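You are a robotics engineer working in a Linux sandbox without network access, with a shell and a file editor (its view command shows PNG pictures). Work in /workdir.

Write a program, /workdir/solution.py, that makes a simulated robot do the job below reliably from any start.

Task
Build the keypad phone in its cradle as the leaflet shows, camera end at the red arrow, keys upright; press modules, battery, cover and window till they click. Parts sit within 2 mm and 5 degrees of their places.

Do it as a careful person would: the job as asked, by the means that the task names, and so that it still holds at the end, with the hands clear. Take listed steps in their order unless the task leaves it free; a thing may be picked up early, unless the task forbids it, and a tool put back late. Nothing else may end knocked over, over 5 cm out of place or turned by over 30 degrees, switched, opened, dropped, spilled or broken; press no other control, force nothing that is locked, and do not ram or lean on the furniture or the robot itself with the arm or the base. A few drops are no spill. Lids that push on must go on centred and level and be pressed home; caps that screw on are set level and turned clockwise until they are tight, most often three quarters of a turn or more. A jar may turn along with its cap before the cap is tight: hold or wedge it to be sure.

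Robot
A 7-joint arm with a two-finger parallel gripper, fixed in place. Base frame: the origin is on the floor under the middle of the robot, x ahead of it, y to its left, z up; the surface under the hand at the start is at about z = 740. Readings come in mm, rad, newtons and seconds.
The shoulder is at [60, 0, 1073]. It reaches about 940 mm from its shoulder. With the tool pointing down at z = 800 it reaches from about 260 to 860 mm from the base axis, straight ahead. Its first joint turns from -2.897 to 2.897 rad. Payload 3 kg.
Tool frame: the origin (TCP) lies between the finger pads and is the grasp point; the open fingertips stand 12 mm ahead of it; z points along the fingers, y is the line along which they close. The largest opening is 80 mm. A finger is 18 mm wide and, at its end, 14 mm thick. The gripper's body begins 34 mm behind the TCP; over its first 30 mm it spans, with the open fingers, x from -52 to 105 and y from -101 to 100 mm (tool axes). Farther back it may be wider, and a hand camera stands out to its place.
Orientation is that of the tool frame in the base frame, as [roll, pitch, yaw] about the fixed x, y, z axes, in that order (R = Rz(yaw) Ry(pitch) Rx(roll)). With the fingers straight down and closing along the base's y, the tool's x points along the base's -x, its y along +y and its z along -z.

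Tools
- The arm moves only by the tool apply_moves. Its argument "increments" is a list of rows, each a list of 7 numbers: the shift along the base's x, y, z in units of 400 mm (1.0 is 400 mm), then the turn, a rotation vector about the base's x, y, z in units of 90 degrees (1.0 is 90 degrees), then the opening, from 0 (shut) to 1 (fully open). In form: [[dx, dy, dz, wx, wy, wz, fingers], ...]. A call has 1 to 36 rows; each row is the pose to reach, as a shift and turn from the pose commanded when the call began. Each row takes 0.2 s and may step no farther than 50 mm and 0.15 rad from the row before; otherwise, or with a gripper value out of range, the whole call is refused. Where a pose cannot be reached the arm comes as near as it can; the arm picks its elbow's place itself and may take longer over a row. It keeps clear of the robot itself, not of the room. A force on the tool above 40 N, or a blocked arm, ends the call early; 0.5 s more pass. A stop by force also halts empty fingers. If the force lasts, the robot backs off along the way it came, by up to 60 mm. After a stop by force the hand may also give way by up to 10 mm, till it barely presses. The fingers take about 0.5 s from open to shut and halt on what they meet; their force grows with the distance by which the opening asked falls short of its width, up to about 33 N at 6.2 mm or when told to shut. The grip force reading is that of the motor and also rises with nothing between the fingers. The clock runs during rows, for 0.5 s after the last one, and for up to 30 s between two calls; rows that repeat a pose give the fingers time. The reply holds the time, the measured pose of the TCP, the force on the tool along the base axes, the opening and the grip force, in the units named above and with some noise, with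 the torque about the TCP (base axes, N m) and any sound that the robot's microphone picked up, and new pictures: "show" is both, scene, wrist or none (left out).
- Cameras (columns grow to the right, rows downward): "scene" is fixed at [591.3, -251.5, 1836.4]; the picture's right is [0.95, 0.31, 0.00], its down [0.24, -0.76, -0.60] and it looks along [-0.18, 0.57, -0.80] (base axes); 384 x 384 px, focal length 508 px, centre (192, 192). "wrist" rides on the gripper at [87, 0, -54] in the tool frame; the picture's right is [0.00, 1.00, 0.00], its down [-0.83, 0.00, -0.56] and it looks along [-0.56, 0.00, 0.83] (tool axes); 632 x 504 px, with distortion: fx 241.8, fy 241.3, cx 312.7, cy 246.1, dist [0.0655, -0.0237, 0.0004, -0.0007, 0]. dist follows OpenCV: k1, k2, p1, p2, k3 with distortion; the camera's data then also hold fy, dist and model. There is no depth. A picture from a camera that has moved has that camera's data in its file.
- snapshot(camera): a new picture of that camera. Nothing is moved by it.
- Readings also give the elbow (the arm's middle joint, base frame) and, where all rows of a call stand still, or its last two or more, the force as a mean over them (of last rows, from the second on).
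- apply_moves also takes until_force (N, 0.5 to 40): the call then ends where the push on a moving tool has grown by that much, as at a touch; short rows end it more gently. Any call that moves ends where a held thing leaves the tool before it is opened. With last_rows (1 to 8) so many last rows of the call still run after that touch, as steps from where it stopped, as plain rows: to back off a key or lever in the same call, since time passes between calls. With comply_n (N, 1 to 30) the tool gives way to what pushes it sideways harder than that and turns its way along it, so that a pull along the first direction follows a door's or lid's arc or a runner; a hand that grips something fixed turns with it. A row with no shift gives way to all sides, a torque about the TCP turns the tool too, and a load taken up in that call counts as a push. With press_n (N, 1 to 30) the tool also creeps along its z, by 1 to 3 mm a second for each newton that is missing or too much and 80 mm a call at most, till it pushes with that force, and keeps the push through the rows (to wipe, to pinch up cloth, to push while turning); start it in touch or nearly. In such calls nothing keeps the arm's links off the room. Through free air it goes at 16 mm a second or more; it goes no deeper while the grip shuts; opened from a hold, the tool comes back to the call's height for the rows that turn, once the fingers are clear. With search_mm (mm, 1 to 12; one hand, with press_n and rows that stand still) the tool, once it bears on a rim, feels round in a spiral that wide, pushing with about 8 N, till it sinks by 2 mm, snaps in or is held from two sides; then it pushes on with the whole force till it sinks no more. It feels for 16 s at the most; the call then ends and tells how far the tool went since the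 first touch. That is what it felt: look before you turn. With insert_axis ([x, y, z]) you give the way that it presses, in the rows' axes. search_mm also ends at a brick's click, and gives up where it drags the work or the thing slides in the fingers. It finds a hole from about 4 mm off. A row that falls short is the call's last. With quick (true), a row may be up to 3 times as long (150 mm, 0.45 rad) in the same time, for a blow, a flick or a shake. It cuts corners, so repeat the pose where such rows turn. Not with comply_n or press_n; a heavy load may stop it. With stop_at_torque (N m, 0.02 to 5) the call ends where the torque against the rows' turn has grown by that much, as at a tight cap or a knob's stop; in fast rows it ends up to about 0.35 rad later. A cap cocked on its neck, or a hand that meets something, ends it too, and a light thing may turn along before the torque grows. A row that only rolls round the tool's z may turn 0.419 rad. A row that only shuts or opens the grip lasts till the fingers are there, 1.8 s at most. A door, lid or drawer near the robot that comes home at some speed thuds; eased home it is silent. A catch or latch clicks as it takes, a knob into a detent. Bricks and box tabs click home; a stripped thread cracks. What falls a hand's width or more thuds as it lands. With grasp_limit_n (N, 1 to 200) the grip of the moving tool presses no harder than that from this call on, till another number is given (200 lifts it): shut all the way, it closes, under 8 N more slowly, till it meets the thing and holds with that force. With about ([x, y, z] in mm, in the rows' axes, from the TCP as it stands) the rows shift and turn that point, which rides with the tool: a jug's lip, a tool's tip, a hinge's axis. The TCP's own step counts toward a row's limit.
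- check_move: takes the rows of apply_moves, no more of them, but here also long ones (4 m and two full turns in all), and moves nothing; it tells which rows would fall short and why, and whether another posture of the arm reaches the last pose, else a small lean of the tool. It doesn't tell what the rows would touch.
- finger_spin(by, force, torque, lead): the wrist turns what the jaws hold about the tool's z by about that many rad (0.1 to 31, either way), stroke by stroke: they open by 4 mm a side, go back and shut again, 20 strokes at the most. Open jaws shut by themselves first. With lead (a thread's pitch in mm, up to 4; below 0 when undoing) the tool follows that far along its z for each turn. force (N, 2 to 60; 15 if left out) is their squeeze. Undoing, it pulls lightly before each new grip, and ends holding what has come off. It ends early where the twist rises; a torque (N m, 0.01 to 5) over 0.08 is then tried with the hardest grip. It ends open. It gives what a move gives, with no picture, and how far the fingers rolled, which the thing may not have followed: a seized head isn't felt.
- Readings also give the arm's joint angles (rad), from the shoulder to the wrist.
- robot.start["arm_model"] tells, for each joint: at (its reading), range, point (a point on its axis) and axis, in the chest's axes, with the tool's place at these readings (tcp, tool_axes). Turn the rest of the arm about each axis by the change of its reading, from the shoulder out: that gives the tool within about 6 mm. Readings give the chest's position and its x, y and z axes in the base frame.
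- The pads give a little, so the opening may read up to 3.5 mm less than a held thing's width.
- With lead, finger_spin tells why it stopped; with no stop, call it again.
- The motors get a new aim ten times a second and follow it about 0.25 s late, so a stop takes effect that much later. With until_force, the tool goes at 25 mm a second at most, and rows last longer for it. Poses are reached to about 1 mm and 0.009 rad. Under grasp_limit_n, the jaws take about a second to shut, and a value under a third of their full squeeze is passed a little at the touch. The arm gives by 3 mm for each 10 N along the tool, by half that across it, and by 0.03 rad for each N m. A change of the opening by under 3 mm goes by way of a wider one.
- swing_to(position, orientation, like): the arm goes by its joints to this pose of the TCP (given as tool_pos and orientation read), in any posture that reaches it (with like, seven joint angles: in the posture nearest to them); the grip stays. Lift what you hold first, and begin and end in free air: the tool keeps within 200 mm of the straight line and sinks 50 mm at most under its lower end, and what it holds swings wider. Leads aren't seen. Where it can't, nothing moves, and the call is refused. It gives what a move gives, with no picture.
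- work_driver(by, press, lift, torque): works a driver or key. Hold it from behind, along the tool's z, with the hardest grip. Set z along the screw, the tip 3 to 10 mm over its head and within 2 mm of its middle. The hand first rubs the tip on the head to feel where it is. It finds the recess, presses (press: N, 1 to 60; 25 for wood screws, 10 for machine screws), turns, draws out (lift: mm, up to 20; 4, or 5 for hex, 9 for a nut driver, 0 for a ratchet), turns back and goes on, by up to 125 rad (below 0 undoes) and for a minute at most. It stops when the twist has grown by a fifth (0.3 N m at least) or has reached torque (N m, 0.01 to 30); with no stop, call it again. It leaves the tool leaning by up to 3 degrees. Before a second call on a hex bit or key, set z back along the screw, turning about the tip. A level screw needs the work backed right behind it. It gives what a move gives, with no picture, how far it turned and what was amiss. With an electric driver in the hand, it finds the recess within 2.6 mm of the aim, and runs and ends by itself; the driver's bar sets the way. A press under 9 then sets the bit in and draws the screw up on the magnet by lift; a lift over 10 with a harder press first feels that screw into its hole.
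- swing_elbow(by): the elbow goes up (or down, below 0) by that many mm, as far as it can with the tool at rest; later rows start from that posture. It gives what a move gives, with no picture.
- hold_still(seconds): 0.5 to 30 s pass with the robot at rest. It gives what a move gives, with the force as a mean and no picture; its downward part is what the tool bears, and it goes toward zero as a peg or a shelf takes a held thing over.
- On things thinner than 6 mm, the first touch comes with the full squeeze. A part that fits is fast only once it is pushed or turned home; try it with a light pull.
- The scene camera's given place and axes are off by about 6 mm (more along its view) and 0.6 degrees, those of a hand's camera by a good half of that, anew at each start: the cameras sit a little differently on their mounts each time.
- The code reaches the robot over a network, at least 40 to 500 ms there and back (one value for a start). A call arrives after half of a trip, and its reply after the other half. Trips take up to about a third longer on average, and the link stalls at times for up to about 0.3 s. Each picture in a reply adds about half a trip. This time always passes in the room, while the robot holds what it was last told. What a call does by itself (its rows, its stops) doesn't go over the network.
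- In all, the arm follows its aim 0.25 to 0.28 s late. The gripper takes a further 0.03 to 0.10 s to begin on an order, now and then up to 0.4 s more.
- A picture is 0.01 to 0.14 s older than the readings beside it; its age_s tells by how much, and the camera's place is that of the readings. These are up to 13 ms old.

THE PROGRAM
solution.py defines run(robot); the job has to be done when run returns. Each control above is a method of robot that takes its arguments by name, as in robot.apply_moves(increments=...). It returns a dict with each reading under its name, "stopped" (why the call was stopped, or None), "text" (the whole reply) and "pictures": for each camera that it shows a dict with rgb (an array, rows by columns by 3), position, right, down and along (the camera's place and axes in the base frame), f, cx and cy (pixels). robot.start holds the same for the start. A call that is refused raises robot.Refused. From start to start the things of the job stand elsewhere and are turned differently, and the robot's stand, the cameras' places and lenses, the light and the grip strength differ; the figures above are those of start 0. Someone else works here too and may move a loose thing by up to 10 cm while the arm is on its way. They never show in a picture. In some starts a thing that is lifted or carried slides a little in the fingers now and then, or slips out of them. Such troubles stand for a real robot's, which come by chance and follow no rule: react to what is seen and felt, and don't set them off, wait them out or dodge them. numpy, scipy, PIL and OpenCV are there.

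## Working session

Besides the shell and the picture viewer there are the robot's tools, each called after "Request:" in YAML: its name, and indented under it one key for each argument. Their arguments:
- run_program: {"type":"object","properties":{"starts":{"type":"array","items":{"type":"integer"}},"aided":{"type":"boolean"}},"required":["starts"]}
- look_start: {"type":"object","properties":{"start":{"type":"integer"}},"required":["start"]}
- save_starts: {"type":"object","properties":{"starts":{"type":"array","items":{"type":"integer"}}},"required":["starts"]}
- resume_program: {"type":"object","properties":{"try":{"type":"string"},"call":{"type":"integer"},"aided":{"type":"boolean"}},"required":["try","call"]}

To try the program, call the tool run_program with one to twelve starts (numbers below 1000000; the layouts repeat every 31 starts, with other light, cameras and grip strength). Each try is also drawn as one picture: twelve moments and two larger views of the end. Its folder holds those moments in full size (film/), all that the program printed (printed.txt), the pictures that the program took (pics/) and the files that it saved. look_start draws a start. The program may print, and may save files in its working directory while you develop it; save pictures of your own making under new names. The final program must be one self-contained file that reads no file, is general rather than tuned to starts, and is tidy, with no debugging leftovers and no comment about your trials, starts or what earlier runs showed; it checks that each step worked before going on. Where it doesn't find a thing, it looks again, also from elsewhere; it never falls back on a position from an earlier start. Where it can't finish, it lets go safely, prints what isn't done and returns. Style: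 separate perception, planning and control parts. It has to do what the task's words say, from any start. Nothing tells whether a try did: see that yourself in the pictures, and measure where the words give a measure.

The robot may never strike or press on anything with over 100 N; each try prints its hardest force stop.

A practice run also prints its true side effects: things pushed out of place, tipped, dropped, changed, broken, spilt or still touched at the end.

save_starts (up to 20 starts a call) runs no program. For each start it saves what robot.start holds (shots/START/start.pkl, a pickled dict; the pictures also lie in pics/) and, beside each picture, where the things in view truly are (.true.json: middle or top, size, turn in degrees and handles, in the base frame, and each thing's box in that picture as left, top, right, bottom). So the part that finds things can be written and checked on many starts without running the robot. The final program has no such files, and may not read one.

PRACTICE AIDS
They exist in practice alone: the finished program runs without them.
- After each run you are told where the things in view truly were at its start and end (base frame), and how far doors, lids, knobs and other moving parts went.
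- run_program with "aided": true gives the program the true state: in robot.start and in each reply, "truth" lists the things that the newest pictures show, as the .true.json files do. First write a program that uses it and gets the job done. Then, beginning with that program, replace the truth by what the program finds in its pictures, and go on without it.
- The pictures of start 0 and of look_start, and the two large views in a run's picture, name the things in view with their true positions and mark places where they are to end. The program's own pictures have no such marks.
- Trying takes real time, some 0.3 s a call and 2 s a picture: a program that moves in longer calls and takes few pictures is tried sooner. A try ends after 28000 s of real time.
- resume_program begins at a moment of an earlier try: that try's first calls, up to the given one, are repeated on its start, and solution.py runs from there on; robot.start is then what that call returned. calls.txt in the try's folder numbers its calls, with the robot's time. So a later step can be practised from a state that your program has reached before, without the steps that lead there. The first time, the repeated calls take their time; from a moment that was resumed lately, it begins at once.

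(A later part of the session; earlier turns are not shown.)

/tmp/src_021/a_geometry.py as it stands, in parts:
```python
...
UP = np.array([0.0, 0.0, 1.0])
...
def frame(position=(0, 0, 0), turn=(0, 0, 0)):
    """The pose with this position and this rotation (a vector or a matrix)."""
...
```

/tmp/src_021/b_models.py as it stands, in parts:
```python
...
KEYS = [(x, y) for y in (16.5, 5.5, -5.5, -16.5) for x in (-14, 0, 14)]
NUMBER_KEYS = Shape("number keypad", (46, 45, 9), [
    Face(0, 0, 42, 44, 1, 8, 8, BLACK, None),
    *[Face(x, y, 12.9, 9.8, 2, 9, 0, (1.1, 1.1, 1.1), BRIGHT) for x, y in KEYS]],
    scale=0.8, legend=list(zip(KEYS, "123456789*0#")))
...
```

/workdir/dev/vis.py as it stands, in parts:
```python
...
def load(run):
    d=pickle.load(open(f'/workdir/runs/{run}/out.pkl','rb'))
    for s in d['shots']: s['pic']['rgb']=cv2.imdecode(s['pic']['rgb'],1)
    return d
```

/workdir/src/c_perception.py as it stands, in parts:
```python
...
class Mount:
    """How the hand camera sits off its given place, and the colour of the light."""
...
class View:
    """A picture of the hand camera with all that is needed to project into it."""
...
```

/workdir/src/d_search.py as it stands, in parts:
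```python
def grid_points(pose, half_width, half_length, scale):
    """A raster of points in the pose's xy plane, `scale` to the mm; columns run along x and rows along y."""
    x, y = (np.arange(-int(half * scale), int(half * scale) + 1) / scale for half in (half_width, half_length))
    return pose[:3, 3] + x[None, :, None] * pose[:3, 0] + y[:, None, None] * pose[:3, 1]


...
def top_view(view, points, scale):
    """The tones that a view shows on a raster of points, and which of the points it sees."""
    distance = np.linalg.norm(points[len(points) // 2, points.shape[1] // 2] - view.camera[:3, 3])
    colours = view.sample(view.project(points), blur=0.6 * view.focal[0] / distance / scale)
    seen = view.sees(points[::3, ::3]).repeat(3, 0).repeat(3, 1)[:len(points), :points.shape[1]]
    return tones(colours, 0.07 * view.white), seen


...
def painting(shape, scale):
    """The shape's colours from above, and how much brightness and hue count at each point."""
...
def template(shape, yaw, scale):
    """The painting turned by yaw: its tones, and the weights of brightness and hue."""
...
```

```bash
cd /workdir && cat src/h_job.py
```

```text
# ======================================================================================
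# The job
# ======================================================================================

# The part in the hand: its pose in the tool frame, and the view of it as the fingers had just shut.
Hold = namedtuple("Hold", "shape pose view")

GRIP_FORCE = 22.0

# Places to look at, to the right of and behind the cradle's middle, and how far the hand is turned for that.
SURVEY = [(-185, -60, 0), (185, -60, 0), (40, -50, deg(-60)), (-40, -50, deg(60))]
FARTHER = [(-300, 20, 0), (300, 20, 0), (-150, -170, 0), (150, -170, 0)]


def lift_of(shape, pose, seat):
    """How far the highest corner of a part's underside stands over its seat."""
    return (corners_of(shape, pose)[:, 2] - seat[2, 3]).max()


def is_seated(body, seat):
    error = offset(body.pose, seat)
    return (body.match > 0.4 and np.hypot(*error[:2]) < 1.5 and abs(error[5]) < deg(3)
            and lift_of(body.shape, body.pose, seat) < 1.1)


def is_near(shape, pose, seat):
    error = offset(pose, seat)
    return np.hypot(*error[:2]) < 6 and abs(error[5]) < 0.3 and lift_of(shape, pose, seat) < 7


class Assembler:
    """Does the steps of the leaflet one by one, and checks each."""

    def __init__(self, robot):
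        self.arm, self.start = Arm(robot), robot.start
        self.scene = self.hold = None
        self.done, self.phone_views, self.regrips = set(), [], 0

    def seat(self, step):
        return self.scene.poses[step.base] @ step.seat

    def travel(self, target, opening=None, look=False):
        """Goes up, across and down to the target, just high enough to pass over everything."""
        arm, hold = self.arm, self.hold
        points = hand_points(round(arm.gap if opening is None else opening))
        if hold:
            underside = grid_points(hold.pose, *(hold.shape.size[:2] / 2 + 4), 0.25)
            points = np.vstack([points, underside.reshape(-1, 3)])
        poses = route(arm.aim, target, points, 6 if hold else 10, Relief(self.scene, [hold.shape] if hold else []))
        return arm.move(poses[0], poses[0], *poses[3:-1:3], poses[-1], poses[-1], target,
                        step=25, opening=opening, look=look)

    def look_from(self, target, opening=80):
        self.travel(target, opening, look=True)
        return self.arm.view or self.arm.look()

    # ---- finding things ------------------------------------------------------------------

    def find_cradle(self):
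        """Looks down on where the scene camera points, then around that."""
        arm, camera = self.arm, self.start["pictures"]["scene"]
        table = 740.0
        middle = camera["position"] + camera["along"] * (table - camera["position"][2]) / camera["along"][2]
        for turn, nearer in product(deg([0, -18, 18, -36, 36]), (1, 0.8)):
            point = carry(level((0, 0, 0), turn), middle * (nearer, nearer, 1))
            view = arm.look(overlook(point, 360, bearing(point)), opening=80)
            arm.mount.tint = light_tint(view)
            pose = find_cradle(view, table)
            if pose is not None:
                return flattened(pose, table), view
        return None, None

    def feel_table(self, cradle):
        """The table's height, from a touch on the cradle's plate."""
        arm, plate = self.arm, CRADLE.faces[0].z
        touch = within_reach(cradle @ fingertips_at(0, 0, plate, ACROSS))
        arm.move(raised(touch, 40), raised(touch, 14), opening=10)
        arm.move(raised(touch, -14), step=1.5, until_force=2)
        arm.glide(raised(arm.aim, -2), step=1, rest=2)
        table = arm.tool[2, 3] - TIP - plate
        arm.rise(30)
        return table

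    def survey(self):
        """Finds the cradle and the parts, and calibrates the hand camera on them."""
        arm = self.arm
        cradle, first = self.find_cradle()
        if cradle is None:
            return False
        scene = self.scene = Scene(cradle)
        far = [arm.look(overlook(scene.spot(x, y), 295, scene.facing + turn)) for x, y, turn in SURVEY]
        body = Body(CRADLE, cradle, (20, 20, 3, 0.001, 0.001, 0.1))
        fit([body], [first], (3, 2))
        fit([body], [first, *far], (12, 8, 5, 3), calibrate=True)
        near = [arm.look(within_reach(body.pose @ fingertips_at(0, 0, 100, ACROSS + turn) @ frame((-55, 0, 0))))
                for turn in deg([70, -70, 0])]
        table = self.feel_table(flattened(body.pose, body.pose[2, 3]))
        body = Body(CRADLE, body.pose, FLAT, prior=flattened(body.pose, table))
        fit([body], [first, *far], (5, 3, 2), calibrate=True)
        scene.poses[CRADLE] = flattened(body.pose, table)
        scene.map_ground([first, *far])
        parts = scene.identify([step.shape for step in STEPS],
                               [(view, scene.spot(175 * np.sign(x), -40), 240) for view, (x, _, _) in zip(far, SURVEY)])
        scene.calibrate([part for part in parts if part.rating > 0.55], [first, *far], near)
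        self.phone_views = near[-1:]
        return True

    def search(self, shape, near=None):
        """Looks for a part round the place where it was lost, then over the whole table."""
        scene = self.scene
        places = [(scene.spot(x, y), 295, turn) for x, y, turn in SURVEY + FARTHER]
        if near is not None:
            places.insert(0, (np.r_[near[:2], scene.table], 200, 0))
        sights = ((self.look_from(clear_of_things(overlook(point, distance, scene.facing + turn), Relief(scene))),
                   point, 0.85 * distance) for point, distance, turn in places)
        return bool(scene.identify([shape], sights))

    def sight(self, shape):
        """A close view of a loose part, from which its pose is brought up to date; None if it can't be found."""
        scene, last = self.scene, None
        for _ in range(4):
            if shape not in scene.poses and not self.search(shape, last):
                continue
            view = self.look_from(close_view(scene.poses[shape][:3, 3], scene.facing, Relief(scene)))
            pose = scene.poses.pop(shape)
            body, last = recognise(shape, pose, view, Relief(scene), scene.boxes()), pose[:3, 3]
            if body:
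                scene.poses[shape] = body.pose
                return view
        return None

    def find_base(self, shape, views):
        """Brings the pose of something that parts are built onto up to date, and that of the parts clicked into it."""
        scene = self.scene
        body = Body(shape, scene.poses[shape], (1, 1, *FLAT[2:5], 0.02))
        fit([body], views, (4, 3, 2, 1.5), scene.boxes(without=[shape, *([self.hold.shape] if self.hold else [])]))
        scene.poses[shape] = body.pose
        for step in STEPS:
            if step.base is shape and step.clicks and step.shape in self.done:
                scene.poses[step.shape] = self.seat(step)
        return body

    # ---- handling parts ------------------------------------------------------------------

    def grasp(self, shape, grip, above):
        """Takes a part that was just seen in the view from above."""
        arm, scene = self.arm, self.scene
        target = scene.poses[shape] @ grip.pose
        hover = max(8.0, shape.size[2] + 3 + TIP - grip.pose[2, 3])
        view = self.look_from(raised(target, hover), grip.width + 2 * grip.room)
        blockers = scene.boxes(without=[shape])
        body = locate(shape, scene.poses[shape], [above, view], Relief(scene, [shape]), blockers)
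        still_there = fit([Body(shape, body.pose, FLAT)], [view], (1.5,), blockers)[0].match > 0.35
        if not still_there:
            return False
        scene.poses[shape] = body.pose
        if not arm.reach_down(body.pose @ grip.pose):
            arm.rise()
            return False
        arm.shut(GRIP_FORCE)
        if not -7 < arm.gap - grip.width < 2.5 or arm.gap < 0.4:
            arm.let_go()
            return False
        lying = offset(body.pose, arm.tool @ inverse(grip.pose))
        across = np.abs(grip.pose[:3, 1]) > 0.5
        lying[:3][across], lying[5] = 0, 0
        expected = arm.tool @ inverse(grip.pose) @ frame(lying[:3], lying[3:])
        spread = (*np.where(across, 1, 0.002), 1e-4, 1e-4, 0.01)
        held = fit([Body(shape, expected, spread)], [arm.view], (3, 2, 1.5), blockers)[0]
        self.hold = Hold(shape, inverse(arm.tool) @ held.pose, arm.view)
        return True

    def bring(self, target, look=False):
        """Carries the held part to the target; if it falls on the way, notes where."""
        arm, hold = self.arm, self.hold
        arrived = self.travel(target, look=look)
        if not arrived:
            arm.move(rest=4)
        if abs(arm.gap - hold.view.gap) < min(3, hold.view.gap / 2):
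            return arrived or self.travel(target, look=look)
        self.hold = None
        pose = arm.tool @ hold.pose
        self.scene.poses[hold.shape] = flattened(pose, Relief(self.scene, [hold.shape]).under(hold.shape, pose))
        return False

    def release(self):
        self.scene.poses[self.hold.shape] = self.arm.let_go() @ self.hold.pose
        self.hold = None

    def lay_down(self, step):
        """Puts the held part on a free spot from which it can be taken afresh."""
        arm, hold = self.arm, self.hold
        spot = choose_spot(step, hold.pose, round(arm.gap), arm.tool @ hold.pose, self.seat(step),
                           self.scene, Relief(self.scene, [hold.shape]))
        target = (self.scene.poses[hold.shape] if spot is None else spot) @ inverse(hold.pose)
        if self.bring(raised(target, 5)):
            arm.bear_down(2, target[2, 3] - 4)
            self.release()

    def fetch(self, step):
        """Takes the part in a grip with which it can be fitted, moving it to a better place first if need be."""
        scene, shape = self.scene, step.shape
        for _ in range(6):
            view = self.sight(shape)
            if view is None:
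                return False
            grip, fitting = choose_grip(step, scene.poses[shape], self.seat(step), Relief(scene, [shape]))
            if self.grasp(shape, grip, view):
                if fitting:
                    return True
                self.lay_down(step)
        return False

    def insert(self, step):
        """Carries the held part to its seat and lets it down there; if it has slid in the fingers, it is laid aside."""
        arm = self.arm

        def over_seat(height):
            place = raised(self.seat(step), height)
            return tipped_into_reach(place @ inverse(self.hold.pose), place[:3, 3])

        if not self.bring(over_seat(step.entry + 6.5), look=True):
            return self.lay_down(step) if self.hold else None
        view, (shape, before, first_view) = arm.view, self.hold
        pose = slid_pose(shape, before, first_view, view)
        moved = np.linalg.norm(corners_of(shape, pose) - corners_of(shape, before), axis=1).max()
        self.hold = Hold(shape, pose, view)
        if moved > 1.2 and self.regrips < 3:
            self.regrips += 1
            return self.lay_down(step)
        view.blockers.append(step.shape.box(view.tool @ pose, 0.5))
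        self.find_base(step.base, [*self.phone_views, view])
        arm.settle(over_seat(step.entry), 0.2, max(step.shape.size) / 2)
        arm.bear_down(3, over_seat(-1.5)[2, 3])
        return self.release()

    def inspect(self, step):
        """Looks at a part that lies at its seat, from the side and from above, and at what it is built onto."""
        scene, shape = self.scene, step.shape
        aside = within_reach(self.seat(step) @ fingertips_at(0, 0, 16, ACROSS))
        views = [self.look_from(aside), self.look_from(close_view(self.seat(step)[:3, 3], scene.facing, Relief(scene)))]
        self.phone_views = views[1:]
        self.find_base(step.base, views)
        blockers = scene.boxes(without=[shape])
        body = max((measure(shape, pose, views, blockers, (3, 3, 2)) for pose in (scene.poses[shape], self.seat(step))),
                   key=lambda body: body.match)
        scene.poses[shape] = body.pose
        return body, views

    def push_home(self, step, rub):
        """Presses a part with the fingertips; one that lies beside its seat is first drawn there with a light push."""
        arm, seat = self.arm, self.seat(step)
        pose = self.scene.poses[step.shape]
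        pad = fingertips_at(0, step.press[0], step.shape.size[2], ACROSS)
        start, end = (tipped_into_reach(flattened(p, seat[2, 3]) @ pad, seat[:3, 3]) for p in (pose, seat))
        lift, lowest = max(lift_of(step.shape, pose, seat), 1.5), end[2, 3] - 1
        self.travel(raised(start, lift + 4), opening=step.press[1])
        arm.glide(raised(start, lift + 1.5), rest=1)
        snaps = arm.snaps
        if rub and not arm.bear_down(2.5, lowest):
            arm.glide(raised(end, arm.aim[2, 3] - end[2, 3]), step=0.8, turn=0.02, rest=2)
            if arm.snaps == snaps and arm.force[2] > 1.5:
                arm.wiggle(1.8)
        if arm.snaps == snaps:
            arm.bear_down(step.force, lowest)
        if arm.snaps > snaps:
            arm.glide(raised(arm.aim, -1.5), rest=2)
        arm.rise()

    def secure(self, step, since):
        """Sees to it that a part at its seat is home.  `since`: the clicks and pops that were heard before it came."""
        arm, shape = self.arm, step.shape
        for attempt in range(4):
            body, views = self.inspect(step)
            seat = self.seat(step)
            if arm.snaps - arm.pops > since if step.clicks else is_seated(body, seat):
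                self.done.add(shape)
                self.scene.poses[shape] = flattened(seat if step.clicks else body.pose, seat[2, 3])
                if any(other.base is shape for other in STEPS):
                    self.find_base(shape, views)
                self.review(views)
                return True
            if attempt == 3 or body.match < 0.3 or not is_near(shape, body.pose, seat):
                return False
            self.push_home(step, rub=attempt > 0 or np.hypot(*offset(body.pose, seat)[:2]) > 0.7)

    def review(self, views):
        """Checks that the keypads, which only lie in their places, are still there until they are covered."""
        scene = self.scene
        for step in STEPS:
            shape = step.shape
            if shape in (CALL_KEYS, NUMBER_KEYS) and shape in self.done and COVER not in self.done:
                body = measure(shape, scene.poses[shape], views, scene.boxes(without=[shape]), (2, 2, 1))
                if not is_seated(body, self.seat(step)):
                    self.done.remove(shape)
                    scene.poses[shape] = body.pose

    def do(self, step):
        self.regrips, since = 0, self.arm.snaps - self.arm.pops
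        for _ in range(8):
            pose = self.scene.poses.get(step.shape)
            if pose is not None and is_near(step.shape, pose, self.seat(step)) and self.secure(step, since):
                return True
            if not self.fetch(step):
                return False
            self.insert(step)
        return False

    def build(self):
        """Returns the steps that are not done."""
        if self.survey():
            for _ in range(2 * len(STEPS)):
                step = next((step for step in STEPS if step.shape not in self.done), None)
                if step is None or not self.do(step):
                    break
        return [step for step in STEPS if step.shape not in self.done]

    def withdraw(self):
        if self.hold:
            self.arm.bear_down(2, self.scene.table)
            self.release()
        if self.scene:
            self.travel(downward(self.scene.spot(0, -100) + 170 * UP, self.scene.facing + np.pi), opening=80)


def run(robot):
    assembler = Assembler(robot)
    left = assembler.build()
    assembler.withdraw()
    print("Not done: " + ", ".join(step.shape.name for step in left) if left else "The phone is assembled.")
```

```bash
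cd /workdir && cat dev/lib.py dev/t39.py dev/ed.py
```

```text
import glob,sys,pickle
sys.path.insert(0,'/workdir/dev')
for f in sorted(glob.glob('/workdir/src/[a-z]_*.py')): exec(compile(open(f).read(),f,'exec'))
import vis
from vis import save,grid,load
np.set_printoptions(precision=2,suppress=True,linewidth=160)
NAMES={'back shell':SHELL,'main board':BOARD,'number keypad':NUMBER_KEYS,'call keypad':CALL_KEYS,'charging port':PORT,'flat battery':BATTERY,'vibration motor':MOTOR,'loudspeaker':SPEAKER,'square camera':CAMERA,'display':DISPLAY,'earpiece':EARPIECE,'front cover':COVER,'screen window':WINDOW}
def true_pose(t): return level([*t['centre'][:2],t['foot_top_z'][0]+(0 if t['tilt']==0 else 3)],deg(t['yaw']))
def overlay(view,bodies,zoom=4,pad=12,size=None,reach=1.5,blockers=()):
    px=np.vstack([view.project(box_corners(b.shape.box(b.pose))) for b in bodies])
    lo=np.maximum(px.min(0)-pad,0).astype(int); hi=np.minimum(px.max(0)+pad,(632,504)).astype(int)
    if (hi-lo).min()<4: return np.zeros((10,10,3),np.uint8)
    if size: zoom=size/max(hi-lo)
    im=cv2.resize(view.rgb[lo[1]:hi[1],lo[0]:hi[0]],None,fx=zoom,fy=zoom,interpolation=cv2.INTER_CUBIC)
    for b in bodies:
        e=find_edges(view,b,reach,blockers)
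        if not e.expected: continue
        err,_,w=edge_errors(view,b,e)
        for q,er,wt in zip(view.project(w),err,e.weight):
            c=(255,0,255) if wt==0 else (0,255,255) if abs(er)<0.7 else (255,0,0)
            cv2.circle(im,tuple(((q-lo+0.5)*zoom-0.5).round().astype(int).tolist()),1,c,-1)
    return im
def flat(view,pose,z,w,h,s):
    u=(np.arange(int(w*s))-(int(w*s)-1)/2)/s; v=-(np.arange(int(h*s))-(int(h*s)-1)/2)/s
    P=carry(pose,np.stack(np.broadcast_arrays(u[None,:],v[:,None],z),-1))
    q=view.project(P).astype(np.float32)
    return cv2.remap(view.rgb,q[...,0],q[...,1],cv2.INTER_CUBIC)
import json,os
def state(run,n=None):
    fs=sorted(glob.glob(f'/workdir/runs/{run}/state*.pkl'),key=lambda f:int(f.split('state')[-1][:-4] or 0))
    return pickle.load(open(fs[-1] if n is None else f'/workdir/runs/{run}/state{n}.pkl','rb'))
def pic(run,n,mount=None,gap=80):
    p=json.load(open(f'/workdir/runs/{run}/pics/{n:03d}_wrist.json')); p['rgb']=cv2.imread(f'/workdir/runs/{run}/pics/{n:03d}_wrist.png')[...,::-1].copy()
    for k in ('position','right','down','along','dist'): p[k]=np.array(p[k])
    return View(p,gap,mount or Mount())
def mount_of(st):
    m=Mount(); m.error,m.tint=st['error'],st['tint']; return m
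def six(v): return '[%.2f %.2f %.2f | %.1f %.1f %.1f]'%tuple(np.array(v)*[1,1,1,1e3,1e3,1e3])
BY={s.name:s for s in [CRADLE,*NAMES.values()]}
def scene_of(st):
    S=Scene(st['poses']['cradle']); S.poses={BY[n]:p for n,p in st['poses'].items()}; S.mats=st['mats']; S.stands=[Box(*b) for b in st['stands']]; S.wood=st['wood']; S.map_clutter(); return S
def gs(g): return '(%.0f %.0f %.1f) %.0f l%.0f r%.1f'%(*g.pose[:2,3],g.pose[2,3]-TIP,np.degrees(yaw_of(g.pose)),np.degrees(tilt_of(g.pose)),g.room)
def ps(p): return '(%.1f %.1f %.1f y%.1f t%.1f)'%(*p[:3,3],np.degrees(yaw_of(p)),np.degrees(tilt_of(p)))
def nth(run,k,mount=None,gap=80):
    fs=sorted(glob.glob(f'/workdir/runs/{run}/pics/*_wrist.json'),key=lambda f:int(os.path.basename(f).split('_')[0]))
    return pic(run,int(os.path.basename(fs[k]).split('_')[0]),mount,gap)
def drops(pattern='022_*'):
    for d in sorted(glob.glob('/workdir/runs/'+pattern)):
        run=os.path.basename(d); st=state(run,None if 0 else min(int(f.split('state')[-1][:-4]) for f in glob.glob(d+'/state*.pkl'))); m=mount_of(st)
        for e in pickle.load(open(d+'/drops.pkl','rb')):
            e['run']=run; e['st']=dict(st,poses=e['poses']); e['mount']=m; e['shape']=BY[e['name']]
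            e['views']=lambda e=e:[nth(e['run'],e['first']+k+1,e['mount']) for k in range(4)]
            yield e
def crop(v,c,r,size=180):
    q=v.project(np.array(c,float)); d=np.linalg.norm(v.camera[:3,3]-c); s=size/2/(r*v.focal[0]/d)
    return cv2.warpAffine(v.rgb,np.array([[s,0,size/2-s*q[0]],[0,s,size/2-s*q[1]]]),(size,size),flags=cv2.INTER_CUBIC)
from lib import *
import re
items=[]
for d in sorted(glob.glob('/workdir/runs/02[012]_*')):
    run=os.path.basename(d); m=mount_of(state(run))
    for l in open(d+'/log.txt'):
        r=re.match(r'\d+/(\d+) recognise (.*?) \(.*-> \((\S+) (\S+) (\S+) y(\S+) t(\S+)\) m(\S+) T\[(\S+), (\S+)\] y(\S+)',l)
        if not r: continue
        k,name,x,y,z,yaw,t,mm,tx,ty,tyaw=r.groups()
        if name=='number keypad' and np.hypot(float(x)-float(tx),float(y)-float(ty))<3 and float(t)<1:
            yaw=deg(float(yaw)); yaw+=np.pi*(np.cos(yaw-deg(float(tyaw)))<0)
            items.append((nth(run,int(k),m),level([float(x),float(y),float(z)],yaw)))
pickle.dump([(v.__dict__|{'mount':v.mount.__dict__,'blockers':[]},p) for v,p in items],open('/tmp/keys.pkl','wb'))
ims=[flat(v,p,9,48,50,5) for v,p in items]
look,_,_=template(NUMBER_KEYS,0.0,5); T=np.uint8(np.clip(np.exp(look[0])*150,0,255))[::-1]
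h,w=T.shape; T=T[h//2-125:h//2+125,w//2-120:w//2+120]
save('a',grid([np.uint8(np.mean(ims,0)*1.3),T,ims[0],ims[8],ims[10]],5)); print(len(ims))
def sub(f,a,b):
    f='/workdir/'+f; s=open(f).read(); assert s.count(a)==1,(f,a,s.count(a)); open(f,'w').write(s.replace(a,b))
def between(f,a,b,new):
    f='/workdir/'+f; s=open(f).read(); i=s.index(a); j=s.index(b,i+1) if b else len(s); open(f,'w').write(s[:i]+new+s[j:])
```

```bash
cd /workdir && cat dev/debug.py dev/trace.py dev/sum.py dev/drops.py; ls dev runs | head -150
```

```text
import pickle, time
np.set_printoptions(precision=2,suppress=True,linewidth=160)
NAMES={'back shell':SHELL,'main board':BOARD,'number keypad':NUMBER_KEYS,'call keypad':CALL_KEYS,'charging port':PORT,'flat battery':BATTERY,'vibration motor':MOTOR,'loudspeaker':SPEAKER,'square camera':CAMERA,'display':DISPLAY,'earpiece':EARPIECE,'front cover':COVER,'screen window':WINDOW}
def true_pose(t): return level([*t['centre'][:2],t['foot_top_z'][0]+(0 if t['tilt']==0 else 3)],deg(t['yaw']))
def six(v): return '[%.2f %.2f %.2f | %.1f %.1f %.1f]'%tuple(np.array(v)*[1,1,1,1e3,1e3,1e3])
class Spy:
    def __init__(s,robot): s.r=robot; s.start=robot.start; s.n=0; s.T={}; s.all={}; s.note(robot.start); s.Refused=robot.Refused; s.pics=0; s.say=print
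    def note(s,r):
        for t in r.get('truth') or []: s.T[t['name']]=t; s.all[t['name'],tuple(t['centre'])]=t
    def __getattr__(s,name):
        f=getattr(s.r,name)
        def call(**k):
            r=f(**k); s.n+=1; s.note(r); s.pics+=len(r.get('pictures') or {})
            if name!='check_move':
                extra=[l for l in r['text'].split('\n') if not any(l.startswith(p) for p in ('time_s','tool_pos','orientation','contact_force','moment','finger_gap','gripper_force','joint','elbow','chest','mean force'))]
                extra=[l for l in extra if l.strip() and 'picture' not in l.lower()[:12] and '.png' not in l and not l.startswith('stops so far')]
                if extra: s.say('   #%d'%s.n,' / '.join(extra)[:200])
            return r
        return call
LOG=open('log.txt','w')
def say(*a): print(*a,file=LOG,flush=True)
def tr(sh):
    t=SPY.T.get([k for k,s in NAMES.items() if s is sh][0]); return 'T%s y%s t%s z%s'%(t['centre'][:2],t['yaw'],t['tilt'],t['foot_top_z']) if t else ''
def ps(p): return '(%.1f %.1f %.1f y%.1f t%.1f)'%(*p[:3,3],np.degrees(yaw_of(p)),np.degrees(tilt_of(p)))
def spy(owner,name,text):
    f=getattr(owner,name) if owner else globals()[name]
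    def g(*a,**k):
        r=f(*a,**k)
        try: t=text(r,*a,**k)
        except Exception as e: t='trace error %r'%e
        if t: say('%d/%d %s %s'%(SPY.n,SPY.pics,name,t))
        return r
    setattr(owner,name,g) if owner else globals().__setitem__(name,g)
def keep(s,tag):
    pickle.dump(dict(error=s.arm.mount.error,tint=s.arm.mount.tint,poses={k.name:v for k,v in s.scene.poses.items()},mats=s.scene.mats,stands=[tuple(b) for b in s.scene.stands],wood=s.scene.wood,T=SPY.T),open('state%d.pkl'%SPY.n,'wb')); return tag
def gs(g): return 'at(%.0f %.0f %.1f) yaw%.0f lean%.0f room%.1f'%(*g.pose[:2,3],g.pose[2,3]-TIP,np.degrees(yaw_of(g.pose)),np.degrees(tilt_of(g.pose)),g.room)
spy(Assembler,'survey',lambda r,s:keep(s,'%s table %.2f %s'%(six(offset(s.arm.mount.error,np.eye(4))),s.scene.table,ps(s.scene.poses[CRADLE]))))
spy(Scene,'identify',lambda r,s,*a:' '.join('%s %.2f %s'%(b.shape.name[-6:],b.rating,ps(b.pose) if len(r)==1 else '') for b in r) or 'none')
spy(None,'recognise',lambda r,sh,p,*a:'%s %s -> %s %s'%(sh.name,ps(p),'%s m%.2f'%(ps(r.pose),r.match) if r else None,tr(sh)))
spy(None,'choose_grip',lambda r,*a:'%s %s'%(gs(r[0]),r[1]))
spy(None,'choose_spot',lambda r,*a:ps(r) if r is not None else 'None')
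spy(Arm,'reach_down',lambda r,s,t:'%s %s f%.1f'%(r,six(offset(s.tool,t)),s.force[2]) if not r or s.force[2]>1.5 else '')
def gr(r,s,sh,g,v):
    t='%s %s gap%.1f'%(r,ps(s.scene.poses[sh]),s.arm.gap)
    if r:
        p=s.arm.tool@s.hold.pose; b=fit([Body(sh,p,(1,1,.1,.02,.02,.05))],[s.arm.view],(3,2,1.5))[0]; m=fit([Body(sh,p,[1e-4]*6)],[s.arm.view],(1.5,))[0].match
        t+=' m%.2f %s free m%.2f %s'%(m,six(offset(g.pose@s.hold.pose,np.eye(4))),b.match,six(offset(b.pose,p)))
    return t
spy(Assembler,'grasp',gr)
spy(Assembler,'bring',lambda r,s,*a,**k:'' if r else 'FAILED hold=%s tool %s'%(bool(s.hold),ps(s.arm.tool)))
spy(None,'slid_pose',lambda r,sh,h,a,b:'%.2f %s'%(np.linalg.norm(corners_of(sh,r)-corners_of(sh,h),axis=1).max(),six(offset(r,h))))
_fb=Assembler.find_base
def fb(s,shape,views):
    p=s.scene.poses[shape]; b=_fb(s,shape,views); o=offset(b.pose,p)
    if s.hold or np.hypot(*o[:2])>.3 or b.match<.6: say('   base %s m%.2f moved %.2f %.2f %.1f'%(shape.name[-5:],b.match,o[0],o[1],o[5]*1e3))
    return b
Assembler.find_base=fb
spy(Arm,'settle',lambda r,s,t,*a:'' if r else 'FAILED %s'%six(offset(s.tool,t)))
spy(Arm,'bear_down',lambda r,s,f,low:'%s f%.1f/%.0f z%+.2f side %.1f %.1f'%('SNAP' if r else '',s.force[2],f,s.tool[2,3]-low,*s.force[:2]))
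spy(Arm,'wiggle',lambda r,s,*a:'f%.1f'%s.force[2])
spy(Assembler,'inspect',lambda r,s,st:'%s m%.2f lift%.2f %s'%(six(offset(r[0].pose,s.seat(st))),r[0].match,lift_of(st.shape,r[0].pose,s.seat(st)),tr(st.shape)))
_is=is_seated
def is_seated(b,seat):
    r=_is(b,seat)
    if not r: say('   not seated',b.shape.name,six(offset(b.pose,seat)),'m%.2f lift%.2f'%(b.match,lift_of(b.shape,b.pose,seat)))
    return r
spy(Assembler,'do',lambda r,s,st:keep(s,'%s %s t=%.0f cpu=%.0f\n'%(st.shape.name,r,s.arm.reply['time_s'],time.process_time())))
_run=run
def run(r):
    global SPY
    SPY=Spy(r); SPY.say=say
    try: _run(SPY)
    except Exception:
        import traceback; say(traceback.format_exc()); print(traceback.format_exc()[-300:])
import sys,re,glob
"""one line for each start: what happened to each part"""
for d in sorted(glob.glob('/workdir/runs/%s_start*'%sys.argv[1]),key=lambda d:int(d.split('start')[-1])):
    out=[];cur=''
    try: L=open(d+'/log.txt').read().split('\n')
    except: continue
    for l in L:
        w=l.split()
        if not w: continue
        if 'Traceback' in l: cur+=' CRASH'
        if 'heard: pop' in l or ('heard' in l and 'snap' not in l): cur+='{%s}'%l.split('heard:')[1].split('/')[0].strip()[:12]
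        if 'out of reach' in l: cur+='R'
        if '40 N' in l or 'too high' in l or 'blocked' in l: cur+='F!'
        if len(w)<2: continue
        if w[1]=='identify' and len(w)<12: cur+='?'
        elif w[1]=='recognise':
            if '-> None' in l: cur+='n'
            else:
                a=re.findall(r'\((\S+) (\S+) (\S+) y(\S+) t(\S+)\)',l); 
                if abs(float(a[0][0])-float(a[1][0]))+abs(float(a[0][1])-float(a[1][1]))>8 and not cur.endswith('D'): cur+='m'
        elif w[1]=='grasp': cur+='g' if w[2]=='True' else 'x'
        elif w[1]=='bring': cur+='D' if 'hold=False' in l else 'B'
        elif w[1]=='slid_pose' and float(w[2])>.5: cur+='s%.0f'%float(w[2])
        elif w[1]=='choose_spot': cur+='L'
        elif w[1]=='wiggle': cur+='w'
        elif w[1]=='inspect': cur+='i'
        elif w[1]=='bear_down' and 'SNAP' in l: cur+='*'
        elif w[0]=='not': cur+='~'
        elif w[1]=='do':
            n=re.search(r'do (.*) (True|False) t=(\d+)',l)
            nm=n.group(1).split(); nm=(nm[0] if 'keypad' in nm else nm[-1])[:4]
            if cur not in ('gi','g*i','gi*i') or n.group(2)=='False': out.append('%s:%s%s'%(nm,cur,'' if n.group(2)=='True' else ' FAIL'))
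            cur=''; t=n.group(3)
    print(d.split('start')[-1],'t=%s'%t if 't' in dir() else '',' '.join(out),cur,'=>',open(d+'/printed.txt').read().strip()[-60:])

def nominal(s,shape):
    if shape in (CRADLE,SHELL): return s.scene.poses[shape]
    st=[x for x in STEPS if x.shape is shape][0]; return nominal(s,st.base)@st.seat
Assembler.seat=lambda s,st: nominal(s,st.base)@st.seat
def _run(r):
    A=Assembler(r); arm=A.arm
    if not A.survey() or not A.do(STEPS[0]): return
    rng=np.random.default_rng(int(r.start['pictures']['scene']['rgb'].sum())); out=[]
    for step in STEPS[1:]:
        sh=step.shape; name=[k for k,s in NAMES.items() if s is sh][0]
        if not A.fetch(step): continue
        hold=A.hold; target=raised(A.seat(step),step.entry+6.5)@inverse(hold.pose)
        points=np.vstack([hand_points(round(arm.gap)),grid_points(hold.pose,*(sh.size[:2]/2+4),.25).reshape(-1,3)])
        poses=route(arm.aim,target,points,6,Relief(A.scene,[sh]))
        rows=interpolate([arm.aim,poses[0],poses[0],*poses[3:-1:3],poses[-1],poses[-1],target],25,.13)[:33]
        k=rng.integers(3,max(len(rows)-1,4)); rows=rows[:k+2]; inc=arm.rows_to(rows)
        arm.opening=arm.gap+8
        for row in inc[k:]: row[6]=min(arm.opening/80,1)
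        arm.read(r.apply_moves(increments=inc)); arm.aim=arm.tool; A.hold=None
        path=[p@hold.pose for p in rows]; p=np.r_[path[max(k-1,0)][:2,3],A.scene.table]; del A.scene.poses[sh]
        arm.rise(40); first=SPY.pics
        for turn,side in ((0,0),(deg(50),60)):
            A.look_from(clear_of_things(shifted(overlook(p,180,A.scene.facing+turn),side*heading(A.scene.facing-np.pi/2)),Relief(A.scene)))
        t=SPY.T[name]; c=np.r_[t['centre'][:2],t['foot_top_z'][0]]
        v=close_view(c,A.scene.facing,Relief(A.scene)); A.look_from(v); A.look_from(v@frame((45,0,0)))
        t=SPY.T[name]
        out.append(dict(name=sh.name,truth=t,path=path,k=k,first=first,poses={k.name:v for k,v in A.scene.poses.items()}))
        say('DROP',name,t); pickle.dump(out,open('drops.pkl','wb'))
        A.scene.poses[sh]=level(c+UP*max(t['foot_top_z'][1]-t['foot_top_z'][0]-sh.size[2],0),deg(t['yaw']))
dev:
ba.py
base.py
cradle10.pkl
debug.py
drops.py
e1.py
e2.py
e3.py
e4.py
e5.py
e6.py
e7.py
e8.py
ed.py
ex1.py
ex2.py
ex3.py
ex4.py
ex5.py
ex6.py
ex7.py
fits.pkl
lib.py
mech.py
new.py
plot.py
sum.py
summ.py
summ2.py
t1.py
t10.py
t11.py
t12.py
t13.py
t14.py
t15.py
t16.py
t17.py
t2.py
t20.py
t21.py
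t22.py
t23.py
t24.py
t25.py
t26.py
t27.py
t28.py
t29.py
t3.py
t30.py
t31.py
t32.py
t33.py
t34.py
t35.py
t36.py
t37.py
t38.py
t39.py
t4.py
t5.py
t6.py
t7.py
t8.py
t9.py
trace.py
vis.py

runs:
002_start1
004_start10
005_start10
006_start10
007_start10
008_start10
009_start10
010_start0
010_start10
010_start18
010_start29
010_start4
010_start7
011_start10
012_start10
013_start0
013_start10
014_start10
015_start10
016_start10
017_start0
017_start1
017_start10
017_start11
017_start2
017_start3
017_start4
017_start5
017_start6
017_start7
017_start8
017_start9
018_start0
018_start1
018_start10
018_start2
018_start3
018_start4
018_start5
018_start6
018_start7
018_start8
018_start9
019_start1
019_start3
019_start7
019_start8
020_start11
020_start12
020_start13
020_start14
020_start15
020_start16
020_start17
020_start18
020_start19
020_start20
021_start21
021_start22
021_start23
021_start24
021_start25
021_start26
021_start27
021_start28
021_start29
021_start30
022_start31
022_start33
022_start35
022_start37
022_start39
022_start42
022_start44
022_start46
022_start48
022_start50
```

```bash
cd /workdir/dev && export OMP_NUM_THREADS=1 OPENBLAS_NUM_THREADS=1 && cat > t40.py <<'E'
from lib import *
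items=[]
for d,p in pickle.load(open('/tmp/keys.pkl','rb')):
    v=View.__new__(View); v.__dict__.update(d); m=Mount(); m.__dict__.update(d['mount']); v.mount=m; items.append((v,p))
def rwr(views, shape, pose, scale):
    look, _, weight = template(shape, 0.0, scale)
    model = (look - look[:, ::-1, ::-1]) * weight * weight[::-1, ::-1]
    half = (np.array(weight.shape[::-1]) // 2 + 0.5) / scale
    points = grid_points(pose @ frame(shape.face_z * UP), *half, scale)
    shared, size, own = 0.0, 1e-9, 1e-9
    for view in views:
        picture, seen = top_view(view, points, scale)
        both = seen & seen[::-1, ::-1]
        odd=(picture - picture[:, ::-1, ::-1])*both*weight
        shared += np.sum(odd * model)
        size += np.sum(model ** 2 * both); own+=np.sum(odd**2)
    return shared / size, shared/np.sqrt(size*own)
for name,legend in (('all',list(zip(KEYS,"123456789*0#"))),('digits',[(k,c) for k,c in zip(KEYS,"123456789*0#") if c.isdigit()]),
    ('star',[((x,y+.3+2*(c=='*')),c) for (x,y),c in zip(KEYS,"123456789*0#")]),('star2',[((x,y+.3+2*(c=='*')),c) for (x,y),c in zip(KEYS,"123456789*0+")])):
    NUMBER_KEYS.legend=legend; painting.cache_clear()
    for scale in (.8,1.3,2):
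        r=np.array([rwr([v],NUMBER_KEYS,p,scale) for v,p in items])
        print(name,scale,np.percentile(r[:,0],[0,10,50,100]),np.percentile(r[:,1],[0,10,50,100]))
E
python t40.py
```

```text
all 0.8 [-0.11  0.03  0.31  0.67] [-0.06  0.02  0.21  0.43]
all 1.3 [0.27 0.33 0.51 0.71] [0.2  0.27 0.39 0.49]
all 2 [0.32 0.43 0.55 0.69] [0.3  0.36 0.41 0.52]
digits 0.8 [0.29 0.39 0.5  0.77] [0.18 0.24 0.35 0.51]
digits 1.3 [0.54 0.55 0.7  0.82] [0.36 0.43 0.5  0.58]
digits 2 [0.48 0.58 0.71 0.9 ] [0.39 0.47 0.49 0.59]
star 0.8 [0.22 0.32 0.55 0.87] [0.12 0.21 0.42 0.59]
star 1.3 [0.46 0.54 0.71 0.88] [0.37 0.43 0.56 0.64]
star 2 [0.43 0.56 0.75 0.89] [0.37 0.52 0.6  0.65]
star2 0.8 [0.62 0.71 0.9  1.17] [0.31 0.37 0.55 0.66]
star2 1.3 [0.61 0.71 0.89 1.02] [0.42 0.53 0.63 0.66]
star2 2 [0.45 0.64 0.83 0.99] [0.36 0.56 0.62 0.66]
```

```bash
cd /workdir/dev && cat t34.py t35.py t37.py t31.py t30.py; grep -h "inspect" ../runs/02[01]_*/log.txt | wc -l; grep -B12 -A12 -n "pop" ../runs/021_start27/log.txt | cut -c1-170 | head -70
```

```text
from lib import *
ims=[]
for e in drops():
    t=e['truth']
    if e['shape'] is DISPLAY and e['run'][-2:] in ('31','35','39','46'):
        print(e['run'],t); vs=e['views']()
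        ims+=[crop(v,t['centre'],42,170) for v in vs]
save('a',grid(ims,8))
from lib import *
exec(open('new.py').read())
import time
G={**pickle.load(open('/tmp/guess0.pkl','rb')),**pickle.load(open('/tmp/guess1.pkl','rb'))}
mode=sys.argv[1]; nb=0
for i,e in enumerate(drops()):
    sh=e['shape']; t=e['truth']
    if max(sh.size)<30: continue
    vs=e['views'](); t1=time.time(); g=G[i]; near=np.array(t['centre'])
    mid=lambda p:carry(p,(0,0,sh.size[2]/2))
    err=lambda p:np.linalg.norm(mid(p)[:2]-t['centre'][:2])
    rank=[i for i,(s,p) in enumerate(g) if err(p)<8][:1]
    V=vs[1:]; piv=sh.face_z*UP; P=[p for s,p in g if tilt_of(p)<.01][:3]+[p for s,p in g if tilt_of(p)>.01][:4]
    sp=np.array([2.5,2.5,7,.2,.2,.1]); E=edginess(V,sh,near,2 if mode=='a' else 1.5)
    if mode=='b': L=likeness(V,sh,near); E0=E; E=lambda q:L(q)+2*E0(q)
    ps_=sorted([climb(E,p,piv,sp,6) for p in P],key=lambda r:-r[0])[:4]
    E=edginess(V,sh,near,.9)
    ps_=[climb(E,p,piv,sp/2.5,5)[1] for _,p in ps_]
    bs=sorted([fit([Body(sh,p,(5,5,5,.3,.3,.3))],V,(4,3,2,1.5))[0] for p in ps_],key=lambda b:-b.match); b=bs[0]; p2=b.pose
    sy=max(sh.symmetry,2*(sh is NUMBER_KEYS))
    dy=lambda p:np.degrees(wrap((yaw_of(p)-deg(t['yaw']))*sy)/sy)
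    bad=err(p2)>2 or abs(dy(p2))>4 or abs(np.degrees(tilt_of(p2))-t['tilt'])>3 or abs(mid(p2)[2]-t['centre'][2])>1.7; nb+=bad
    if bad or b.match<.6: print(mode,e['run'][-2:],sh.name[-7:],'t%d'%t['tilt'],'rank',rank,'%.2f'%g[0][0],'m%.2f'%(b.match),'err %.1f dz %.1f dyaw %.0f tilt %.0f'%(err(p2),mid(p2)[2]-t['centre'][2],dy(p2),np.degrees(tilt_of(p2))),'%.1fs'%(time.time()-t1),'BAD'*int(bad))
print(mode,nb)
from lib import *
exec(open('new.py').read())
import time
nb=0; ims=[]
for i,e in enumerate(drops()):
    sh=e['shape']; t=e['truth']
    if max(sh.size)>30 or i%2!=int(sys.argv[1]): continue
    S=scene_of(e['st']); vs=e['views'](); t0=time.time()
    c=np.r_[t['centre'][:2],S.table+10]
    P=[p for s,p in guesses(vs[2],sh,c,15)]
    b=pinpoint(sh,P,vs)
    def d(p):
        mid=carry(p,(0,0,sh.size[2]/2)); tl=np.degrees(np.arccos(p[2,2])); dy=np.degrees(wrap((yaw_of(p)-deg(t['yaw']))*sh.symmetry)/sh.symmetry)
        return np.linalg.norm(mid-t['centre']),dy,tl
    er,dy,tl=d(b.pose); bad=er>2.5 or abs(tl-t['tilt'])>12 or (abs(dy)>7 and t['tilt']<60); nb+=bad
    if bad or b.match<.75 or t['tilt']>10: print(e['run'][-2:],sh.name[-7:],'t%d'%t['tilt'],'m%.2f e%.1f y%.0f t%.0f'%(b.match,er,dy,tl),'BAD'*int(bad),*['| %.2f %.2f e%.1f y%.0f t%.0f'%(o.box,o.match,*d(o.pose)) for o in tumbled(sh,P,vs)])
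import sys; sys.path.insert(0,'/workdir/dev')
from lib import *
import re,time
bad=0;n=0
for d in sorted(glob.glob('/workdir/runs/019_*')+glob.glob('/workdir/runs/020_*')):
    run=os.path.basename(d); m=mount_of(state(run)); out=[]
    for l in open(d+'/log.txt'):
        if ' recognise ' in l: name=re.search(r'recognise (.*?) \(',l).group(1)
        if ' choose_grip ' in l: g=re.search(r'at\((\S+) (\S+) (\S+)\) yaw(\S+)',l).groups()
        if ' grasp True' in l: k=int(l.split()[0].split('/')[1]); gap=float(re.search(r'gap(\S+)',l).group(1))
        if ' slide_in_hand' in l or ' slid_pose' in l:
            k2=int(l.split()[0].split('/')[1]); x,y,z,yaw=map(float,g); sh=BY[name]
            held=inverse(fingertips_at(x,y,z,deg(yaw))); a,b=nth(run,k,m,gap),nth(run,k2,m,gap)
            mv=lambda p:np.linalg.norm(corners_of(sh,p)-corners_of(sh,held),axis=1).max()
            r=mv(slid_pose(sh,held,a,b)); b.fine=np.roll(b.fine,4,0); r2=mv(slid_pose(sh,held,a,b)); n+=1
            if r>.5 or r2<1.3: out.append('%s %d: %.1f (%.1f)'%(name[-6:],k,r,r2))
    print(run,' | '.join(out))
print(n)
from lib import *
import time
for k in range(11):
    S=scene_of(pickle.load(open('/tmp/scene%d.pkl'%k,'rb'))); t=time.time()
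    for st in STEPS:
        sh=st.shape; goal=S.poses[st.base]@st.seat; R=Relief(S,[sh]); p=S.poses[sh]
        if tilt_of(p)<.02: p=flattened(p,R.under(sh,p))
        g,ok=choose_grip(st,p,goal,R); c,g0=best_fitting_grip(st,p,goal,R)
        if c>1.2:
            print(k,sh.name,'direct %.1f'%c,gs(g0),'fault %.1f'%fault(p@g0.pose,g0.width+2*g0.room,R),end=' ')
            if not ok:
                sp=choose_spot(st,inverse(g.pose),round(g.width),p,goal,S,R)
                print('MOVE %.1f'%grip_cost(g,p,R),gs(g),offset(sp,S.poses[CRADLE])[[0,1,2,5]].round(1) if sp is not None else None,'%.1f'%best_fitting_grip(st,sp,goal,R)[0] if sp is not None else '',end='')
            print()
        S.poses[sh]=goal
print(time.time()-t)
384
53-122/44 inspect [0.01 0.37 1.54 | -0.6 -4.4 15.7] m0.92 lift1.60 T[473.0, 543.0] y-44.0 t0 z[755.0, 760.0]
54-   #128 heard: snap
55-128/44 bear_down SNAP f-0.2/12 z+0.96 side -0.2 -0.3
56-   base shell m0.90 moved 0.06 0.36 0.8
57-132/46 inspect [0.00 0.06 0.23 | -14.4 -4.7 13.6] m0.88 lift0.39 T[473.0, 543.0] y-44.0 t0 z[754.0, 759.0]
58-132/46 do loudspeaker True t=346 cpu=42
59-
60-133/47 recognise vibration motor (171.9 627.3 753.8 y-45.2 t0.0) -> (172.3 627.4 753.9 y-44.6 t0.0) m1.00 T[173.0, 627.0] y-45.0 t0 z[754.0, 759.0]
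61-133/47 choose_grip at(0 -0 3.0) yaw-90 lean0 room3.0 True
62-138/49 grasp True (172.4 627.4 753.9 y-45.3 t0.0) gap13.9 m0.38 [0.09 0.16 0.16 | 2.4 -1.5 0.6] free m0.46 [-0.02 1.43 0.02 | -10.8 0.4 -0.3]
63-139/50 slid_pose 0.00 [0.00 0.00 0.00 | 0.0 -0.0 -0.0]
64-   base shell m0.84 moved -0.06 0.03 -2.1
65:   #150 heard: pop
66-151/50 bear_down  f4.7/3 z+0.15 side -0.3 -1.0
67-156/52 inspect [0.43 -0.37 0.30 | -8.7 5.7 3.6] m0.99 lift0.38 T[460.0, 530.0] y-45.0 t0 z[754.0, 759.0]
68-   #162 heard: snap
69-162/52 bear_down SNAP f1.2/12 z+0.58 side -0.1 0.3
70-   base shell m0.82 moved 0.39 -0.19 -1.6
71-166/54 inspect [-0.02 -0.43 0.51 | -74.5 6.6 6.4] m0.98 lift0.86 T[460.0, 531.0] y-45.0 t0 z[754.0, 759.0]
72-175/54 bear_down  f4.4/2 z+0.34 side -0.6 -1.1
73-177/54 wiggle f5.0
74-181/54 bear_down  f13.0/12 z+0.24 side -3.3 -4.4
75-   base shell m0.88 moved -0.46 0.51 1.5
76-184/56 inspect [-0.03 -0.05 0.27 | -31.6 7.4 4.7] m0.99 lift0.45 T[461.0, 531.0] y-45.0 t0 z[754.0, 759.0]
77-192/56 bear_down  f4.7/2 z+0.43 side -0.6 -1.0
--
146-441/104 wiggle f4.6
147-445/104 bear_down  f13.1/12 z+0.40 side -3.8 -4.5
148-   base shell m0.84 moved 0.25 -0.22 0.8
149-448/106 inspect [-0.03 0.20 -0.14 | -26.3 10.9 4.2] m0.99 lift0.05 T[461.0, 531.0] y-45.0 t0 z[754.0, 759.0]
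150-449/107 recognise vibration motor (460.0 531.6 754.0 y-44.7 t1.6) -> (459.8 531.2 756.3 y-45.0 t0.0) m1.00 T[461.0, 531.0] y-45.0 t0 z[754.0, 759.0]
151-449/107 choose_grip at(0 -0 3.0) yaw-90 lean0 room3.0 True
152-457/109 grasp False (458.7 530.0 756.3 y-45.4 t0.0) gap2.0
153-458/110 recognise vibration motor (458.7 530.0 756.3 y-45.4 t0.0) -> (459.9 531.1 756.3 y-44.5 t0.0) m0.94 T[461.0, 531.0] y-45.0 t0 z[754.0, 759.0]
154-458/110 choose_grip at(0 -0 3.0) yaw-90 lean0 room3.0 True
155-462/112 grasp True (460.1 531.4 754.3 y-44.9 t1.1) gap14.0 m1.00 [0.07 -0.28 -0.42 | -1.6 -2.4 0.0] free m1.00 [0.01 0.19 0.00 | -5.5 -1.0 4.1]
156-463/113 slid_pose 0.00 [0.00 0.00 0.00 | -0.0 0.0 0.0]
157-   base shell m0.46 moved -0.01 0.07 -1.2
158:   #466 heard: pop
159-   #477 heard: snap
160-477/113 bear_down SNAP f0.9/3 z+1.09 side -0.3 -0.3
161-   base shell m0.91 moved 0.15 -0.54 1.0
162-481/115 inspect [0.05 -0.20 0.56 | -15.9 -0.0 -0.2] m1.00 lift0.63 T[460.0, 531.0] y-45.0 t0 z[754.0, 759.0]
163-494/115 bear_down  f13.5/12 z+0.33 side -0.5 -2.5
164-   base shell m0.87 moved -0.17 -0.28 -1.7
165-497/117 inspect [-0.12 0.08 0.18 | -48.0 4.3 3.3] m1.00 lift0.40 T[460.0, 531.0] y-45.0 t0 z[754.0, 759.0]
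166-506/117 bear_down  f4.2/2 z+0.35 side -1.0 -1.0
167-508/117 wiggle f4.7
168-512/117 bear_down  f12.3/12 z+0.15 side -3.2 -4.2
169-   base shell m0.88 moved 0.12 0.91 0.1
170-515/119 inspect [0.00 -0.03 0.21 | -24.5 -0.7 -0.5] m0.96 lift0.31 T[461.0, 531.0] y-45.0 t0 z[754.0, 759.0]
171-523/119 bear_down  f4.4/2 z+0.66 side -0.5 -1.1
172-525/119 wiggle f4.7
173-529/119 bear_down  f12.7/12 z+0.56 side -3.0 -3.9
174-532/121 inspect [-0.04 -0.33 0.55 | -55.7 4.1 -2.5] m1.00 lift0.81 T[461.0, 531.0] y-45.0 t0 z[754.0, 759.0]
175-533/122 recognise vibration motor (459.7 531.3 754.7 y-45.2 t3.2) -> (459.5 531.1 756.3 y-45.2 t0.0) m0.98 T[461.0, 531.0] y-45.0 t0 z[754.0, 759.0]
176-533/122 choose_grip at(0 -0 3.0) yaw-90 lean0 room3.0 True
177-542/124 grasp False (459.5 531.0 756.3 y-44.9 t0.0) gap2.0
178-543/125 recognise vibration motor (459.5 531.0 756.3 y-44.9 t0.0) -> (459.5 531.1 756.3 y-45.2 t0.0) m0.98 T[461.0, 531.0] y-45.0 t0 z[754.0, 759.0]
179-543/125 choose_grip at(0 -0 3.0) yaw-90 lean0 room3.0 True
180-551/127 grasp True (459.6 531.3 754.3 y-45.0 t3.5) gap13.8 m0.68 [0.06 0.60 -0.51 | 1.7 -0.4 -0.9] free m0.89 [-0.00 0.15 0.00 | -2.9 1.0 -3.5]
181-552/128 slid_pose 0.00 [0.00 0.00 0.00 | -0.0 -0.0 0.0]
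182-   base shell m0.48 moved 0.04 0.03 0.7
183:   #554 heard: pop
184-   #565 heard: snap
185-565/128 bear_down SNAP f0.7/3 z+1.21 side -0.1 -0.4
186-   base shell m0.82 moved -0.10 -0.35 6.0
187-569/130 inspect [-0.13 0.23 -0.22 | -38.7 6.1 12.5] m0.96 lift-0.01 T[460.0, 531.0] y-45.0 t0 z[754.0, 759.0]
188-584/130 bear_down  f13.7/12 z+0.01 side -2.8 -2.2
189-   base shell m0.85 moved 0.17 -0.27 -5.8
```

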